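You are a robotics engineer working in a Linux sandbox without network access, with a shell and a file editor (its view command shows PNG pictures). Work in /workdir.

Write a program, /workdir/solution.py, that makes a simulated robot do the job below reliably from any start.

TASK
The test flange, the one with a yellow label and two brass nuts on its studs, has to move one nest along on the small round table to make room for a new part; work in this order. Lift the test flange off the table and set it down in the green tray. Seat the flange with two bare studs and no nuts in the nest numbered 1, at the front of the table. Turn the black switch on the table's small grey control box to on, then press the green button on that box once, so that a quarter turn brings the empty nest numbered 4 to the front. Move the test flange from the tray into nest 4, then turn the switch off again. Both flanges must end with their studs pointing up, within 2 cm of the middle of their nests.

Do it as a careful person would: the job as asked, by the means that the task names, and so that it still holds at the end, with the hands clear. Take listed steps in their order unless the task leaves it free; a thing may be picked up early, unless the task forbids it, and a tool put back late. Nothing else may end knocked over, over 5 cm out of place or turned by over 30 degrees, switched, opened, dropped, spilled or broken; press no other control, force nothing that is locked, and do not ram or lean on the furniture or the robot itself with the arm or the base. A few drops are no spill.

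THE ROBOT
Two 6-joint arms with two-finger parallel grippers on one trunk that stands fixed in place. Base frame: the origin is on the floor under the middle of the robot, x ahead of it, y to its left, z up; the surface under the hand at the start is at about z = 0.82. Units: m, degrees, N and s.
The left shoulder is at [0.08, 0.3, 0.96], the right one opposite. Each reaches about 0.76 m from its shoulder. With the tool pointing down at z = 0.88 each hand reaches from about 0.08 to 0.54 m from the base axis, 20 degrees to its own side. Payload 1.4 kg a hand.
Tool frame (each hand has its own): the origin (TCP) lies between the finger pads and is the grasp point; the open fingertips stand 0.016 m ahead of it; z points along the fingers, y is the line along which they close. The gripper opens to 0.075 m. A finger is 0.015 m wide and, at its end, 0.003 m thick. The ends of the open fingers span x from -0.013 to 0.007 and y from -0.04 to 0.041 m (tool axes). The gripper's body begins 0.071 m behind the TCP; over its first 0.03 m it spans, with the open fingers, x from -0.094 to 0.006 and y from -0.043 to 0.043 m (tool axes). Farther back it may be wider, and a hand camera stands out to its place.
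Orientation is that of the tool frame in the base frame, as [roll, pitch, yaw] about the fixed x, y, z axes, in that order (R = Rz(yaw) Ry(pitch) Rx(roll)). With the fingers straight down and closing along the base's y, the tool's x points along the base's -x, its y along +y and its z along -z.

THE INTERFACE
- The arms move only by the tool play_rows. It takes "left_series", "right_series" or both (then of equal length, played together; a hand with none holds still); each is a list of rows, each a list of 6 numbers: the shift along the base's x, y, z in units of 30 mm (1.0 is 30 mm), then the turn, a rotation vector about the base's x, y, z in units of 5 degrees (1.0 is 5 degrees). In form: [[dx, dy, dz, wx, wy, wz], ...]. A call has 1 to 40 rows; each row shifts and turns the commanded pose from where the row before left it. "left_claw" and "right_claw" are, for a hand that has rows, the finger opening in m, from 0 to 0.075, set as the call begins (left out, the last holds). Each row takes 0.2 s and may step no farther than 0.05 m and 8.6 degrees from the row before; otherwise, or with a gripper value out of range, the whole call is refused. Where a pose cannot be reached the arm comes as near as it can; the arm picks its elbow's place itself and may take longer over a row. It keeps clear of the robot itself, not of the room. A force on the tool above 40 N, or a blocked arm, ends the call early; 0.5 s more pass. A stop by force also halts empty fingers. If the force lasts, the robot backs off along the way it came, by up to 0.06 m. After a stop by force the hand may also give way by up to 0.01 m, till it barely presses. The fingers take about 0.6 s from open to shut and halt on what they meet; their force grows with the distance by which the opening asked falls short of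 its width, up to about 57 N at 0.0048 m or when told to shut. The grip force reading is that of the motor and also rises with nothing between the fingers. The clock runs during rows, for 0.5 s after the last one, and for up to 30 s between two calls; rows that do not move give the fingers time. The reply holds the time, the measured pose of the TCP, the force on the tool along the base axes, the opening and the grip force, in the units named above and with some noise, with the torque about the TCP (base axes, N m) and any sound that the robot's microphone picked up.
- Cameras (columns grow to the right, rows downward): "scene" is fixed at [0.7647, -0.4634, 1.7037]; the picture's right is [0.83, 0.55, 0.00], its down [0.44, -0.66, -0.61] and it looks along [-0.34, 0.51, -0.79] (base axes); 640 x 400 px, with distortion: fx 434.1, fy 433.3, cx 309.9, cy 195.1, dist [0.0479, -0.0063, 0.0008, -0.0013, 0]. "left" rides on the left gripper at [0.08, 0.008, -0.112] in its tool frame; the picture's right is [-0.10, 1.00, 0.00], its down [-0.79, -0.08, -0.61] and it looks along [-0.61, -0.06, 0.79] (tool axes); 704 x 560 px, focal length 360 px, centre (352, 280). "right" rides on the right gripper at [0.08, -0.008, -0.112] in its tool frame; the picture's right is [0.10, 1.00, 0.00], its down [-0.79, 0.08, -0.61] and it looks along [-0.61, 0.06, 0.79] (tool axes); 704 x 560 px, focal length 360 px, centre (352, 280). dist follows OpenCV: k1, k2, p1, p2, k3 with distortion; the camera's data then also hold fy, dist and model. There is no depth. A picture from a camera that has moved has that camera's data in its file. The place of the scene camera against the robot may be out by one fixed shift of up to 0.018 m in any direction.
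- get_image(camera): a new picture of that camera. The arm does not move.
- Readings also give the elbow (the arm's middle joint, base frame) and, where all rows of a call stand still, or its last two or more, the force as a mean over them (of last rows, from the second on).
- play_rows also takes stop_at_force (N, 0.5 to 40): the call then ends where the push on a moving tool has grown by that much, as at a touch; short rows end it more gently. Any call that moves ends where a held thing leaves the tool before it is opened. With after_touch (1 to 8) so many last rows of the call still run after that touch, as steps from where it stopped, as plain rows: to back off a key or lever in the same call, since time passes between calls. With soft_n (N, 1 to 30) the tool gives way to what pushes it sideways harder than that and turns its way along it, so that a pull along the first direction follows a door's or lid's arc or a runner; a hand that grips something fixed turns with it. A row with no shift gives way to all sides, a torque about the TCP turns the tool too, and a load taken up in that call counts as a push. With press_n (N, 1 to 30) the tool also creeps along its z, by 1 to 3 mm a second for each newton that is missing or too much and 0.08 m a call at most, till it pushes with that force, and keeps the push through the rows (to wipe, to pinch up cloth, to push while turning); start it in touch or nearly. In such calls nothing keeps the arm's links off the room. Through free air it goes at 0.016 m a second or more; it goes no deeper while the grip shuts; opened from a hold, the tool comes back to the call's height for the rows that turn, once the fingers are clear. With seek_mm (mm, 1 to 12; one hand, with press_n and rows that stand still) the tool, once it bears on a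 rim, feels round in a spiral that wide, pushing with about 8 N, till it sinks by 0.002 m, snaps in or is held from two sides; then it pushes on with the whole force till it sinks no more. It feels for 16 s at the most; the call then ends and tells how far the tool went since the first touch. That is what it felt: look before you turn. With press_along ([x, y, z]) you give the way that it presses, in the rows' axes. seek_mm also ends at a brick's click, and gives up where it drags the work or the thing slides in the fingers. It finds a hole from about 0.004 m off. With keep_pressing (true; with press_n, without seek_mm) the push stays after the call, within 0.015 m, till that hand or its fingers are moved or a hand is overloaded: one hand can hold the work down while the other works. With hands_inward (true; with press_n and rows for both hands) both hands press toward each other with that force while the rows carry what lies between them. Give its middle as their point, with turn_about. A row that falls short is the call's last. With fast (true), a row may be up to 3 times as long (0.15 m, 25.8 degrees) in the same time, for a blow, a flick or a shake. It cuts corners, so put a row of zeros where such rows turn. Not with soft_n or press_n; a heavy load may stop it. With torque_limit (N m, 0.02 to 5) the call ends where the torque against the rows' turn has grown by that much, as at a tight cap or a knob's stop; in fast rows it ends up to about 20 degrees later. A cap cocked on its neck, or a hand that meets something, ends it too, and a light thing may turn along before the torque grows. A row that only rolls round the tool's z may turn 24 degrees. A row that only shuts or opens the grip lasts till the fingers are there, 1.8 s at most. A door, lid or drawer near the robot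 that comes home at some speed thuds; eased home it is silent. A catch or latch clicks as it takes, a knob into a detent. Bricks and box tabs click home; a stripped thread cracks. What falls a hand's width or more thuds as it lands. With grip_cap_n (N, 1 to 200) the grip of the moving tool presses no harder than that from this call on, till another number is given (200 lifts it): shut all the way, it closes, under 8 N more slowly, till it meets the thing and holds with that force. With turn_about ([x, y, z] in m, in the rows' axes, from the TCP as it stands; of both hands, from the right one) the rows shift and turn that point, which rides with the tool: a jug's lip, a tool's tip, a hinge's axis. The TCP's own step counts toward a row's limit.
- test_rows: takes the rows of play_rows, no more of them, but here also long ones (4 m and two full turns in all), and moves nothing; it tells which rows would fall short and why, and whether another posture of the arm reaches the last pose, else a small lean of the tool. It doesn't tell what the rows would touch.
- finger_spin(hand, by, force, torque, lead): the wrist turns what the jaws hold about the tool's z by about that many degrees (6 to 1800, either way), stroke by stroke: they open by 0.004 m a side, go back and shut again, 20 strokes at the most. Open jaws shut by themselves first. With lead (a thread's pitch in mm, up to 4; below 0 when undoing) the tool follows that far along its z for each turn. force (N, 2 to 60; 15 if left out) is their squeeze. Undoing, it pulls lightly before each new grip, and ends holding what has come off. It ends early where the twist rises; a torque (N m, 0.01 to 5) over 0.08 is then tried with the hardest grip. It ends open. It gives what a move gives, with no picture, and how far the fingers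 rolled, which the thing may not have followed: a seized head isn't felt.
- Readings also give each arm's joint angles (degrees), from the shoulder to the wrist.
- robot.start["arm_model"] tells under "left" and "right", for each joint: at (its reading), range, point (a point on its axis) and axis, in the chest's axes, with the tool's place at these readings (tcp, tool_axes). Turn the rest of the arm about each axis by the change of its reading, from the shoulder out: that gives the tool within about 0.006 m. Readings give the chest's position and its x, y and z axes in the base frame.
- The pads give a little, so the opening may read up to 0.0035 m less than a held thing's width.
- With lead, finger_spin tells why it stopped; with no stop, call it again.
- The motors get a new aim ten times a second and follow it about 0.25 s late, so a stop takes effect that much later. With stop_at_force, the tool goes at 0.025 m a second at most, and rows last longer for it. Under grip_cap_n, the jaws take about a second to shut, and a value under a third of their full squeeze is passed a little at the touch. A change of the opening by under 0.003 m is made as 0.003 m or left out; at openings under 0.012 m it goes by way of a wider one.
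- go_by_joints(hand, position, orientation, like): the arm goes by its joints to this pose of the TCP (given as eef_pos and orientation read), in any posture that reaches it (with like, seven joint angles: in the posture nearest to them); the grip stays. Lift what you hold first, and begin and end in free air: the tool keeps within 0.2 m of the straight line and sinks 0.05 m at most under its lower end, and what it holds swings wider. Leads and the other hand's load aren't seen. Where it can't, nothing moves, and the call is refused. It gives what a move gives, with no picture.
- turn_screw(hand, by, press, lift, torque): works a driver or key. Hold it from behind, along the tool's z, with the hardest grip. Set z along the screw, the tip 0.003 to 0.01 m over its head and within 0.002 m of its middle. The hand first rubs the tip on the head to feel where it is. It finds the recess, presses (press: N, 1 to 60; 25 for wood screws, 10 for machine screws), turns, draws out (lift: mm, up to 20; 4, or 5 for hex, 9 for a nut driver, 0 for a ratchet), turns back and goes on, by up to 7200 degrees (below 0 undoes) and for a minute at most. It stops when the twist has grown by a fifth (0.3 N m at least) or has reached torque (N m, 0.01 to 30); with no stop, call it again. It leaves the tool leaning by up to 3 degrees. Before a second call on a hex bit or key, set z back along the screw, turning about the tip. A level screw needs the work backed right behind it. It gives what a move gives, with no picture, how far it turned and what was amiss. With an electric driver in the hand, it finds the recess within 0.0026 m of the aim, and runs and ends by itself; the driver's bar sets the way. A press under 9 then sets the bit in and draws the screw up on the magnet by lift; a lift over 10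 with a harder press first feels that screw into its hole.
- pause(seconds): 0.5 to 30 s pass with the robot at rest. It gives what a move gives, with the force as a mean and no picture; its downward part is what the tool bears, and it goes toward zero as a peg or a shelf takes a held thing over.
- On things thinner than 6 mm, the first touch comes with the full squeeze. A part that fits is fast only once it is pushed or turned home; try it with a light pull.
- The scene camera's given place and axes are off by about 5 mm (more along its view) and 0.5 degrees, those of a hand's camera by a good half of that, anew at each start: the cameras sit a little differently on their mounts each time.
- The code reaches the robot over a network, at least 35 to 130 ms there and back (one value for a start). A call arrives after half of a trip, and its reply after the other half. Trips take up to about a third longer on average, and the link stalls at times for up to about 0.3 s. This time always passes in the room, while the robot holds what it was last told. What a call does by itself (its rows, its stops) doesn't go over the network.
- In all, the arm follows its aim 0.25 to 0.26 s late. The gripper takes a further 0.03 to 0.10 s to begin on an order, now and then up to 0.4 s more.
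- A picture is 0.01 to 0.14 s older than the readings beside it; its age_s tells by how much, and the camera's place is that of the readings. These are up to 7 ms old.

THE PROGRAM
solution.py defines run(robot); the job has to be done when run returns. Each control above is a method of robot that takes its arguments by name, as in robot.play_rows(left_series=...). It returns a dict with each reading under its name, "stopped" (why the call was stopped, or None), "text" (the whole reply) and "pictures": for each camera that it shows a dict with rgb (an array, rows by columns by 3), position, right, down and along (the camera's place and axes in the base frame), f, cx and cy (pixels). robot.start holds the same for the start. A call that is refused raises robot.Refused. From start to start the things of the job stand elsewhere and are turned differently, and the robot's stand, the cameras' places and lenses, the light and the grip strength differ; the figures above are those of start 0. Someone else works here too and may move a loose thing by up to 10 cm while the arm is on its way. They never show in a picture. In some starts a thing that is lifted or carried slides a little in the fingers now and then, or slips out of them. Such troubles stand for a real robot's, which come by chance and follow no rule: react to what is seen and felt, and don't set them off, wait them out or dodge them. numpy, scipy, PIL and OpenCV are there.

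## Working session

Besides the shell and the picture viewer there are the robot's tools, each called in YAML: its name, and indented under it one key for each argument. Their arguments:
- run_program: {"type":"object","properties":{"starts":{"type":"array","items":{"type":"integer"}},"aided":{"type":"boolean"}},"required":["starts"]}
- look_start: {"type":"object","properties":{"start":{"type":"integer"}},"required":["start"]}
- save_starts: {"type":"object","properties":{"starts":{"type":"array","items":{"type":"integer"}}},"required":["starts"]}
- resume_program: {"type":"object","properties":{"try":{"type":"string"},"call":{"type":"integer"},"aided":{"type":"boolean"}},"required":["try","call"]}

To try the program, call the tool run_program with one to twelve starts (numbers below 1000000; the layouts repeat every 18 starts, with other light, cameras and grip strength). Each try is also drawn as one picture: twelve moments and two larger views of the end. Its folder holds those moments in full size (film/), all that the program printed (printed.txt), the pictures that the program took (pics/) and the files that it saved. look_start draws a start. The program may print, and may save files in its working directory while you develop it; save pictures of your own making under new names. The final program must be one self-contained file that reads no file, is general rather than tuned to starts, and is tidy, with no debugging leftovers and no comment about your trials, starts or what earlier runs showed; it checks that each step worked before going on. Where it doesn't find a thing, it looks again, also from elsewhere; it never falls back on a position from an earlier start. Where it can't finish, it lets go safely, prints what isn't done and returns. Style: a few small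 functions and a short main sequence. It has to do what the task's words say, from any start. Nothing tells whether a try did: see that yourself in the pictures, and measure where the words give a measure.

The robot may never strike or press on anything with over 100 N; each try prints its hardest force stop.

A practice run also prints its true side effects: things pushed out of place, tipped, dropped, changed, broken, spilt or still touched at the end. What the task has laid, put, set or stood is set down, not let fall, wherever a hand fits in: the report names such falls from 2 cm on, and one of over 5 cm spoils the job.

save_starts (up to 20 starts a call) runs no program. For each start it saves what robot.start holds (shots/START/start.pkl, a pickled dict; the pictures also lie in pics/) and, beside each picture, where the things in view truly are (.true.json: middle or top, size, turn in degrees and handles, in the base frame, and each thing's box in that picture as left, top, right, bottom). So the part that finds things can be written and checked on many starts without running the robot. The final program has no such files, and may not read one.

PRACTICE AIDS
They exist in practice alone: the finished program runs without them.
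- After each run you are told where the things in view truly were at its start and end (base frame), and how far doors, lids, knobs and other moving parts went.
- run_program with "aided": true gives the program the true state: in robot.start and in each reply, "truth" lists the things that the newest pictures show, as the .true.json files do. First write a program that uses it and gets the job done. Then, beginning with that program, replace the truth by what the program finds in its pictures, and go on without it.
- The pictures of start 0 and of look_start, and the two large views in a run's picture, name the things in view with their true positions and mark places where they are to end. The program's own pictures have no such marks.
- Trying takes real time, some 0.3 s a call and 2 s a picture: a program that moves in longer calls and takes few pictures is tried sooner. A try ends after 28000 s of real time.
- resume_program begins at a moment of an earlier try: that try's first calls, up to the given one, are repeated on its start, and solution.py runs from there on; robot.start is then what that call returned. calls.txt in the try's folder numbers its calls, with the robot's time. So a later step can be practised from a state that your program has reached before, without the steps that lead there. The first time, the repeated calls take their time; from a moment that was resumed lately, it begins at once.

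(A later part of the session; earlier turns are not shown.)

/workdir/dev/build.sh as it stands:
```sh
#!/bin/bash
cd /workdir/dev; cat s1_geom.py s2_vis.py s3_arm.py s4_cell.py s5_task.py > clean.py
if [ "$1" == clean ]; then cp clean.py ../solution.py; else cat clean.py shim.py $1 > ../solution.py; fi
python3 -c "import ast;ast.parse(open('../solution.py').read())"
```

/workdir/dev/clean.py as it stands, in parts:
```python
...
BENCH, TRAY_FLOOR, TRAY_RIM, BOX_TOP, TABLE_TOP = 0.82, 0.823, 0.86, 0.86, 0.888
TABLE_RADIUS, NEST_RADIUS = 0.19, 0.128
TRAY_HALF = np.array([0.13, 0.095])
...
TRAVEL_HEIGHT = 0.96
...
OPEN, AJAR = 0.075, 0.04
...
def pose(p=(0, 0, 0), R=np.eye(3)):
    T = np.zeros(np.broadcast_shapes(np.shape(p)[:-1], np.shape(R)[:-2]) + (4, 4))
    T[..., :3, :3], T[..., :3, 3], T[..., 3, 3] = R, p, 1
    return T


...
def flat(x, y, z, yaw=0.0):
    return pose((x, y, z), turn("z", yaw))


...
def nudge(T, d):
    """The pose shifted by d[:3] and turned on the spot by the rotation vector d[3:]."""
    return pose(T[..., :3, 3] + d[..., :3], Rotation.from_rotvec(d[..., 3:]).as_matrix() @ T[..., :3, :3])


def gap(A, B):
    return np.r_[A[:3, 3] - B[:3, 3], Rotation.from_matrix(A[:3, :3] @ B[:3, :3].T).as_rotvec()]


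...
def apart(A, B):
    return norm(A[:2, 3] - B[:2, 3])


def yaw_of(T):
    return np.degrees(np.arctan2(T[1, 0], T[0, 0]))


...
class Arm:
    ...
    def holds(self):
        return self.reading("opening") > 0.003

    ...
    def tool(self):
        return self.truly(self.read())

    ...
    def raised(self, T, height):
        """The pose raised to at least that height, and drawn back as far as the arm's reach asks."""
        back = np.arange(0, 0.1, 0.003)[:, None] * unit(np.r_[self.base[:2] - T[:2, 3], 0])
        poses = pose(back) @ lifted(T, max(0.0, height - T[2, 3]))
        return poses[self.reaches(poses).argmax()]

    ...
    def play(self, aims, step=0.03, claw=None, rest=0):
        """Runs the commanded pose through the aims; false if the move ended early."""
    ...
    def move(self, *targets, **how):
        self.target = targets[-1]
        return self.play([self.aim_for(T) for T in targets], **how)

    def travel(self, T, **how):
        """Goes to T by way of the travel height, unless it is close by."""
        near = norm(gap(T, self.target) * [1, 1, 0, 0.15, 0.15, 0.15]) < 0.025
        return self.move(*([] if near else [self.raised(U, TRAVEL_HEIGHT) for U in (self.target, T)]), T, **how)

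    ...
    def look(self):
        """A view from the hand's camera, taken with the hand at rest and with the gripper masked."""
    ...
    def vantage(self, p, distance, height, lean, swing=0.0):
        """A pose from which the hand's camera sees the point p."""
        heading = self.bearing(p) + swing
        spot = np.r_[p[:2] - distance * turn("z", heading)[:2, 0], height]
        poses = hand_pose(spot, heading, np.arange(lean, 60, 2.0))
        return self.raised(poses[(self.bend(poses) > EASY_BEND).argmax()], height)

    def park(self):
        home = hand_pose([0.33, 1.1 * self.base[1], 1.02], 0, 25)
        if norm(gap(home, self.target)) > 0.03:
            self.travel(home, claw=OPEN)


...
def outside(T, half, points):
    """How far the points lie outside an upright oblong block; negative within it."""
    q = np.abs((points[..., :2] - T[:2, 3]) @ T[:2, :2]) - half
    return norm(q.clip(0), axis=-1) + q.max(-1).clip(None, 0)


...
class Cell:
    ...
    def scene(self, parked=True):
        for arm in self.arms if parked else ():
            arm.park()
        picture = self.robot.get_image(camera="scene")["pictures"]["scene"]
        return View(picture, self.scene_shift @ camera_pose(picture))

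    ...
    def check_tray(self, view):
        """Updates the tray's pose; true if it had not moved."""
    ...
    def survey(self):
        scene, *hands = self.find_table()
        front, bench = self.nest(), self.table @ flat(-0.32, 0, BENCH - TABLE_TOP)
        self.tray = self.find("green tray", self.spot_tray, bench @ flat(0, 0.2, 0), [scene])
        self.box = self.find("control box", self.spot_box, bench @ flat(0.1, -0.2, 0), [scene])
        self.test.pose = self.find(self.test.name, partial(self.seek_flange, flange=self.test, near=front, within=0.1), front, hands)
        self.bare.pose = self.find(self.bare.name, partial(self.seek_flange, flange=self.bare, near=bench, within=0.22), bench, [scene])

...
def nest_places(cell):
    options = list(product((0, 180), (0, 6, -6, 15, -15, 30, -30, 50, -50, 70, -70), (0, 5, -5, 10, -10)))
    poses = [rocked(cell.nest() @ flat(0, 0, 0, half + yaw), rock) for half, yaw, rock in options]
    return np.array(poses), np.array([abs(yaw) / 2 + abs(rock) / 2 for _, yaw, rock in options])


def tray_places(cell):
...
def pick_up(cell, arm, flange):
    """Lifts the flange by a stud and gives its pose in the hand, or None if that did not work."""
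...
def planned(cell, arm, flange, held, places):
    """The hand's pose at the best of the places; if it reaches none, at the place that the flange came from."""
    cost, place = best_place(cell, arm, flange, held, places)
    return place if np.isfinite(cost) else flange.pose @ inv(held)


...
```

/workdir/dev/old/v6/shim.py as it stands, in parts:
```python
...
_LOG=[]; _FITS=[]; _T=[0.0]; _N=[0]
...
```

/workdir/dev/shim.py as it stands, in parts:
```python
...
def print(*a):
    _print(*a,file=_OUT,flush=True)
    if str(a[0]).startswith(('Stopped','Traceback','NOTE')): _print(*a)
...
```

```bash
cd /workdir; cut -c1-215 runs/009_start4/log.txt | sed -n '/^#40 /,/^#84 /p' | grep -v errors; cut -c1-200 runs/009_start4/log.txt | sed -n '/^#140 /,$p' | grep -v errors | grep -E "picture|@|let_go"
```

```text
#40 r t=68 settle<descend<pick_up to=[ 417 -156  847] h=21 l=47 err=[0.5 0.4 0.6] [ 0.1 -0.  -0.2] op=40.0   
#41 r t=69 fingers<take_stud<pick_up to=[ 417 -156  847] h=21 l=47 err=[0.5 0.2 0.4] [-0.  -0.1 -0.1] op=8.3   
#42 r t=72 move<pick_up<transfer to=[ 417 -156  960] h=21 l=47 err=[-1.7 -1.8 -6.6] [-0.2  0.6 -0.1] op=8.3   
#43 r t=75 move<travel<carry to=[631 -20 951] h=20 l=48 err=[-1.1 -0.9  7.6] [ 0.1 -0.4  0.3] op=8.3   
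#44 l t=78 move<travel<hanging to=[ 521  141 1000] h=-45 l=30 err=[-1.5  2.6  3.9] [ 0.1 -0.6  0.6] op=74.9   
#46 picture left hanging<seat_in_nest<transfer
     table_model@46 span=12 [759.6  20.  885.9] yaw -0.9 tilt [0.1 0.2] moved=[-2. -6. -2.] q=[0.61] shown=0.74
     bare@46 span=18 [629.9  20.2 924.5] yaw 89.5 tilt [-0.2 -0.2] moved=[-2. -6. -5.] q=[0.59 0.59 0.59] shown=1.00
#47 r t=80 move<travel<carry to=[631 -16 950] h=20 l=48 err=[-1.3 -0.9  2.2] [0.  0.  0.2] op=8.3   
#48 r t=81 move<seat_in_nest<transfer to=[634 -15 932] h=20 l=48 err=[-1.3 -0.9  8. ] [ 0.2 -0.2  0.3] op=8.3   
#49 r t=82 settle<seat_in_nest<transfer to=[634 -15 932] h=20 l=48 err=[ 0.4 -0.6  0.3] [-0.2 -0.1 -0.1] op=8.3   
#50 r t=83 move<ease_down<seat_in_nest to=[634 -15 920] h=20 l=48 err=[2.1 0.2 5.4] [ 0.1 -0.7  0. ] op=8.3   
#51 r t=86 move<ease_down<seat_in_nest to=[634 -15 908] h=20 l=48 err=[ 6.9  2.1 15.5] [ 0.7 -2.2  0.1] op=8.3   
#52 r t=87 move<ease_down<seat_in_nest to=[634 -15 924] h=20 l=48 err=[3.6 1.1 1. ] [ 0.5 -1.3 -0. ] op=8.3   
#53 r t=89 fingers<let_go<transfer to=[634 -15 924] h=20 l=48 err=[ 0.9 -0.9 -1.2] [ 0.  -0.4 -0.1] op=40.3   
#54 r t=90 move<let_go<transfer to=[615 -24 994] h=20 l=48 err=[  0.6   0.1 -12.8] [-0.5  0.7  0. ] op=40.3   
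#56 picture right look_for<transfer<<module>
     table_model@56 span=12 [762.   33.  894.4] yaw -0.3 tilt [ 0.1 -0.4] moved=[1. 7. 6.] q=[0.57] shown=0.96
     bare@56 span=15 [638.8  25.4 891.1] yaw 91.1 tilt [-3.7  0.2] moved=[ 1. -3.  3.] q=[0.7 0.7 0.7] shown=1.00
#57 l t=95 move<travel<park to=[ 330  330 1020] h=-0 l=25 err=[ 3.9 -0.7 -0.5] [-0.1 -0.3 -0.8] op=74.9   
#58 r t=96 move<travel<pick_up to=[633 -23 974] h=29 l=51 err=[-3.6  2.6  6.9] [ 0.4 -0.4 -0.4] op=40.3   
#60 picture right look_for<pick_up<transfer
     table_model@60 span=12 [760.9  22.7 886.5] yaw -0.4 tilt [ 0.2 -0.2] moved=[-0. -3. -1.] q=[0.59] shown=0.89
     bare@60 span=15 [639.7  24.5 890.9] yaw 90.7 tilt [-3.4  0.2] moved=[ 1. -1. -0.] q=[0.67 0.66 0.6 ] shown=1.00
#61 r t=99 move<travel<pick_up to=[636 -23 959] h=29 l=51 err=[-1.2  2.7  5.7] [ 0.3 -0.4 -0.3] op=40.3   
#62 r t=100 move<descend<pick_up to=[636 -23 925] h=29 l=51 err=[-1.2  2.6  1.7] [ 0.1  0.  -0.2] op=40.3   
#63 r t=101 settle<descend<pick_up to=[636 -23 919] h=29 l=51 err=[-0.7 -0.8  0. ] [-0.   0.2 -0.2] op=40.3   
#64 r t=103 fingers<take_stud<pick_up to=[636 -23 919] h=29 l=51 err=[-0.5 -1.  -2.3] [-0.1  0.   0.1] op=8.6   
#65 r t=104 move<pick_up<transfer to=[636 -23 964] h=29 l=51 err=[-1.   0.4 -2.3] [ 0.1 -0.1  0.1] op=8.6   
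#66 r t=105 move<travel<carry to=[630 -21 948] h=28 l=48 err=[1.1 0.1 5.5] [ 0.1 -0.4  0.4] op=8.6   
#67 l t=108 move<travel<hanging to=[ 507  155 1000] h=-45 l=30 err=[-2.6  2.7 -0.6] [ 0.3 -0.6  0.7] op=74.9   
#69 picture left hanging<seat_in_nest<transfer
     table_model@69 span=12 [761.2  24.9 887.6] yaw -0.8 tilt [-0.1 -0.1] moved=[-0. -1. -0.] q=[0.63 0.62] shown=0.73
     bare@69 span=18 [635.   26.1 927.3] yaw 90.3 tilt [-0.3 -0. ] moved=[ 1. -1. -0.] q=[0.57 0.57 0.57] shown=1.00
#70 r t=111 move<travel<carry to=[629 -21 943] h=27 l=48 err=[-0.7 -0.9 -8.4] [-0.4  0.7  0.3] op=8.6   
#71 r t=112 move<seat_in_nest<transfer to=[629 -21 925] h=27 l=48 err=[ 0.   0.1 -9.2] [-0.2  0.6  0.3] op=8.6   
#72 r t=113 settle<seat_in_nest<transfer to=[629 -21 925] h=27 l=48 err=[ 0.3 -0.5 -7.5] [-0.5  0.4 -0.1] op=8.6   
#73 r t=114 settle<seat_in_nest<transfer to=[629 -21 925] h=27 l=48 err=[-0.9 -0.7 -2.7] [-0.2  0.3 -0.1] op=8.6   
#74 r t=115 move<ease_down<seat_in_nest to=[629 -21 913] h=27 l=48 err=[1.6 1.1 2.5] [ 0.2 -0.7 -0. ] op=8.6   
#75 r t=118 move<ease_down<seat_in_nest to=[629 -21 901] h=27 l=48 err=[ 3.4  2.2 12.6] [ 0.8 -1.2 -0.2] op=8.6   
#76 r t=119 move<ease_down<seat_in_nest to=[629 -21 914] h=27 l=48 err=[1.2 1.3 0.4] [ 0.5 -0.5 -0.1] op=8.6   
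#77 r t=120 fingers<let_go<transfer to=[629 -21 914] h=27 l=48 err=[0.2 0.6 0.2] [ 0.3 -0.1 -0.1] op=40.6   
#78 r t=122 move<let_go<transfer to=[615 -27 984] h=27 l=48 err=[  0.1   0.9 -11.2] [-0.1  0.8 -0.2] op=40.6   
#80 picture right look_for<transfer<<module>
     table_model@80 span=12 [761.3  28.  888.7] yaw -0.3 tilt [0.2 0. ] moved=[-0.  2.  1.] q=[0.59] shown=0.93
     bare@80 span=15 [633.8  27.2 888.3] yaw 90.4 tilt [ 0.1 -0. ] moved=[-1. -2.  0.] q=[0.76 0.76 0.76] shown=1.00
#81 l t=127 move<travel<park to=[ 330  330 1020] h=-0 l=25 err=[ 1.1 -4.5  1.5] [-0.1 -0.5 -0.9] op=74.9   
#82 r t=130 move<travel<look_at_switch to=[ 529 -222  960] h=9 l=30 err=[ 2.6  2.2 -2.4] [ 0.2 -0.2 -0.1] op=74.9   
#84 picture right look_at_switch<set_switch<<module>
#142 l t=229 fingers<let_go<transfer to=[630 -20 921] h=-27 l=50 err=[ 0.1 -1.1  0.4] [-0.3 -0.3  0.3] op=40.3   
#143 l t=231 move<let_go<transfer to=[611 -10 991] h=-27 l=50 err=[  0.5   0.7 -13.6] [0.6 0.9 0.2] op=40.3   
#145 picture left look_for<transfer<<module>
     table_model@145 span=12 [760.4  29.8 890.7] yaw -0.3 tilt [-0.2  0.2] moved=[-1.  4.  3.] q=[0.59 0.59] shown=0.79
     test@145 span=15 [632.2  23.8 888.6] yaw 86.4 tilt [0.5 0.3] moved=[-3. -1.  1.] q=[0.76 0.76 0.76] shown=0.73
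#149 picture right look_at_switch<set_switch<<module>
     box_model@149 span=25 [ 578.5 -193.   862.2] yaw -0.4 tilt [0.3 0.3] moved=[ 1.  2. -0.] q=[0.85 0.85 0.85] shown=1.00
#152 picture right hover_at_box<set_switch<<module>
     box_model@152 span=25 [ 581.8 -191.7  863.6] yaw -0.5 tilt [0.7 1. ] moved=[3. 1. 1.] q=[0.87 0.87 0.87] shown=1.00
#161 picture right look_at_switch<set_switch<<module>
     box_model@161 span=25 [ 578.3 -193.4  862.3] yaw -0.5 tilt [0.4 0.5] moved=[-3. -2. -1.] q=[0.88 0.88 0.88] shown=1.00
#163 picture scene check_flanges<<module>
     test@163 span=15 [637.3  23.5 887.1] yaw 90.5 tilt [ 0.3 -1.2] moved=[ 4. -4. -1.] q=[0.44 0.44 0.42] shown=1.00
#164 picture scene views<find<check_flanges
     test@164 span=15 [637.3  23.4 887.1] yaw 90.8 tilt [ 0.2 -1.2] moved=[ 4. -4. -1.] q=[0.44 0.43 0.41] shown=1.00
#167 picture left views<find<check_flanges
     test@167 span=15 [632.5  21.4 885.4] yaw 85.4 tilt [0.5 0.5] moved=[-1. -6. -3.] q=[0.78 0.78 0.78] shown=1.00
     bare@163 span=15 [ 763.8 -100.1  887.3] yaw -178.5 tilt [0.3 0.7] moved=[ 4.  2. -1.] q=[0.36 0.35 0.35] shown=1.00
#169 picture scene views<find<check_flanges
     bare@169 span=15 [764.3 -99.1 886.9] yaw 180.0 tilt [-0.6  0.7] moved=[ 5.  3. -1.] q=[0.37 0.37 0.36] shown=1.00
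#173 picture right views<find<check_flanges
     bare@173 span=15 [ 757.8 -102.2  888.1] yaw -179.2 tilt [1.3 1.1] moved=[-2.  0.  0.] q=[0.66 0.66 0.66] shown=0.84
```

View /workdir/runs/009_start4/film.png

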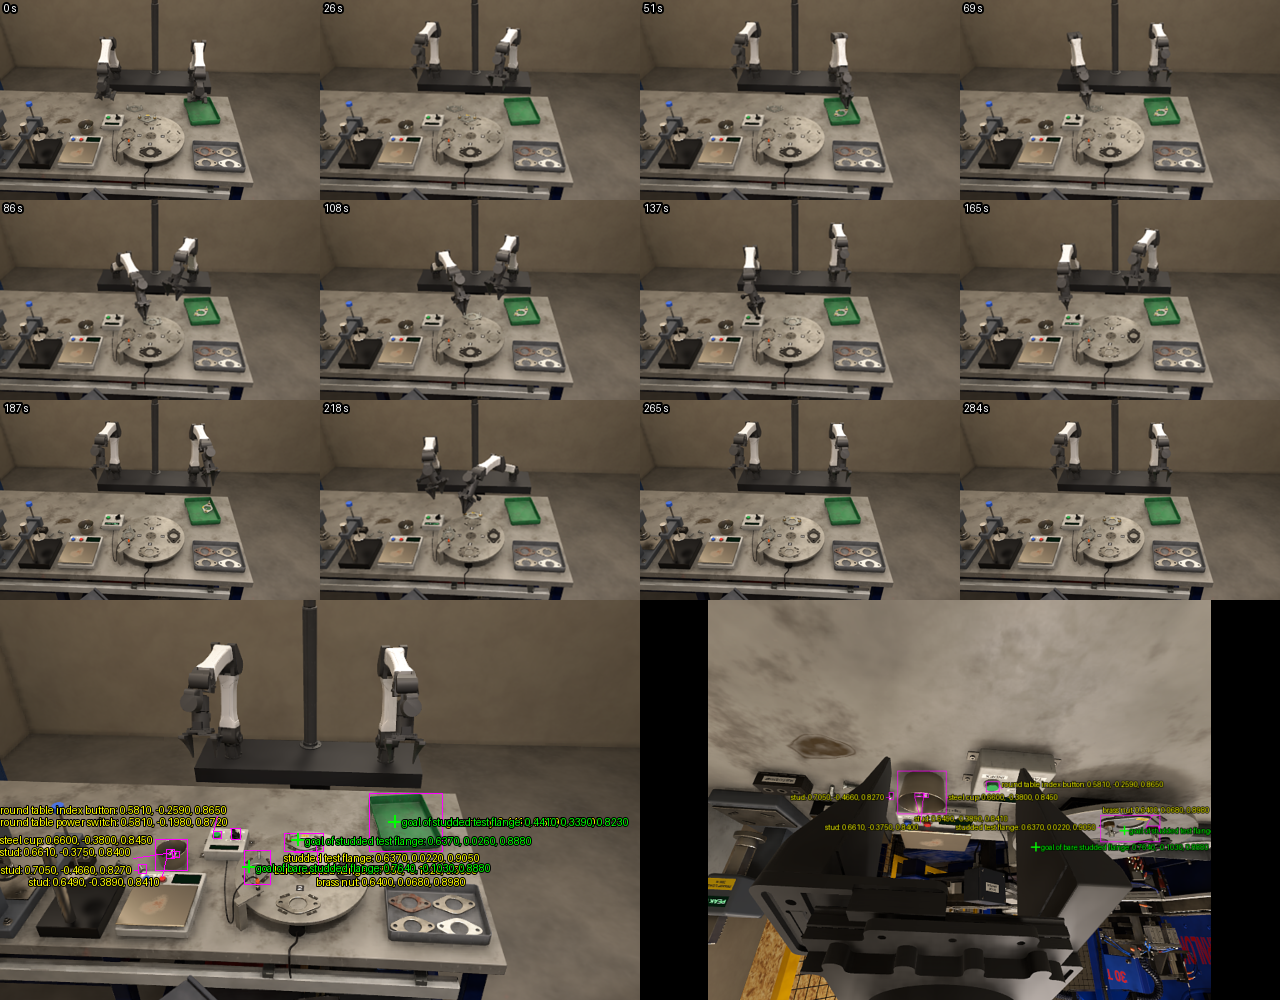

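```bash
cd /workdir/dev; mkdir -p old/v9; cp s?_*.py shim.py old/v9/; ./build.sh clean; cp clean.py old/clean_009.py; cat > x2.py <<'EOF'


# ======== drop experiment ========
_NAMES={'test flange':'studded test flange','bare flange':'bare studded flange'}
def _truth(cell,flange):
    cell.scene()
    for t in _LOG[-1][2]['truth']:
        if t['name']==_NAMES[flange.name]: return t
def _run(robot):
    cell=Cell(robot); cell.survey(); rng=np.random.default_rng(int(cell.tray[0,3]*1e6))
    for flange,arm in ((cell.test,cell.arms[0]),(cell.bare,cell.arms[1])):
        for k in range(7 if flange.nuts else 4):
            try:
                held=None
                for _ in range(3):
                    held=pick_up(cell,arm,flange)
                    if held is not None: break
            except Stuck as e:
                print('NOTE stuck',e); break
            if held is None: print('NOTE no pick'); break
            f=None
            if arm.holds():
                if flange.nuts:
                    a=planned(cell,arm,flange,held,tray_places(cell))
                else:
                    a=flat(*_b0[:2,3],BENCH,yaw_of(flange.pose))@inv(held) if k else flange.pose@inv(held)
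                    if not k: _b0=flange.pose
                b=planned(cell,arm,flange,held,nest_places(cell))
                a,b=arm.raised(a,TRAVEL_HEIGHT),arm.raised(b,TRAVEL_HEIGHT); f=rng.uniform(0.1,0.9)
                T=nudge(a,f*gap(b,a)); arm.move(T,step=.025); at=(arm.tool()@held)[:3,3]
                arm.load=None; arm.play([],claw=AJAR,rest=2)
            t=_truth(cell,flange)
            if t is None: print('NOTE',flange.name,'lost from sight',f); break
            c=np.array(t['centre']); T=flat(*c[:2],c[2]-.017,t['yaw'])
            print(f"NOTE #{len(_LOG)-1} {flange.name[:4]} f={f and round(f,2)} from={None if f is None else (at*1000).round()} at={(c*1000).round()} yaw={t['yaw']} tilt={t['tilt']} tray={outside(cell.tray,TRAY_HALF,c)*1000:.0f} table={(apart(T,cell.table)-TABLE_RADIUS)*1000:.0f}")
            flange.pose=T
            if t['tilt']>10:
                for a2 in cell.arms:
                    if norm(a2.base[:2]-c[:2])>.72: continue
                    for distance,swing,h,lean in ((0.10,0,.18,10),(0.02,0,.16,6),(.10,35,.14,20),(.10,-35,.14,20)):
                        a2.travel(a2.vantage(c,distance,max(c[2]+h,.96),lean,swing),claw=OPEN); v=a2.look()
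                        _FITS.append(('view',len(_LOG)-1,flange.name,v.T.copy(),np.packbits(v.free),cell.table,cell.tray,cell.box))
                    a2.park()
                break
            cell.check_tray(cell.scene())
    _FITS.append(('cell',cell.table,cell.tray,cell.box,cell.scene_shift,[a.errors for a in cell.arms]))
EOF
./build.sh x2.py
```

```text
(no output)
```

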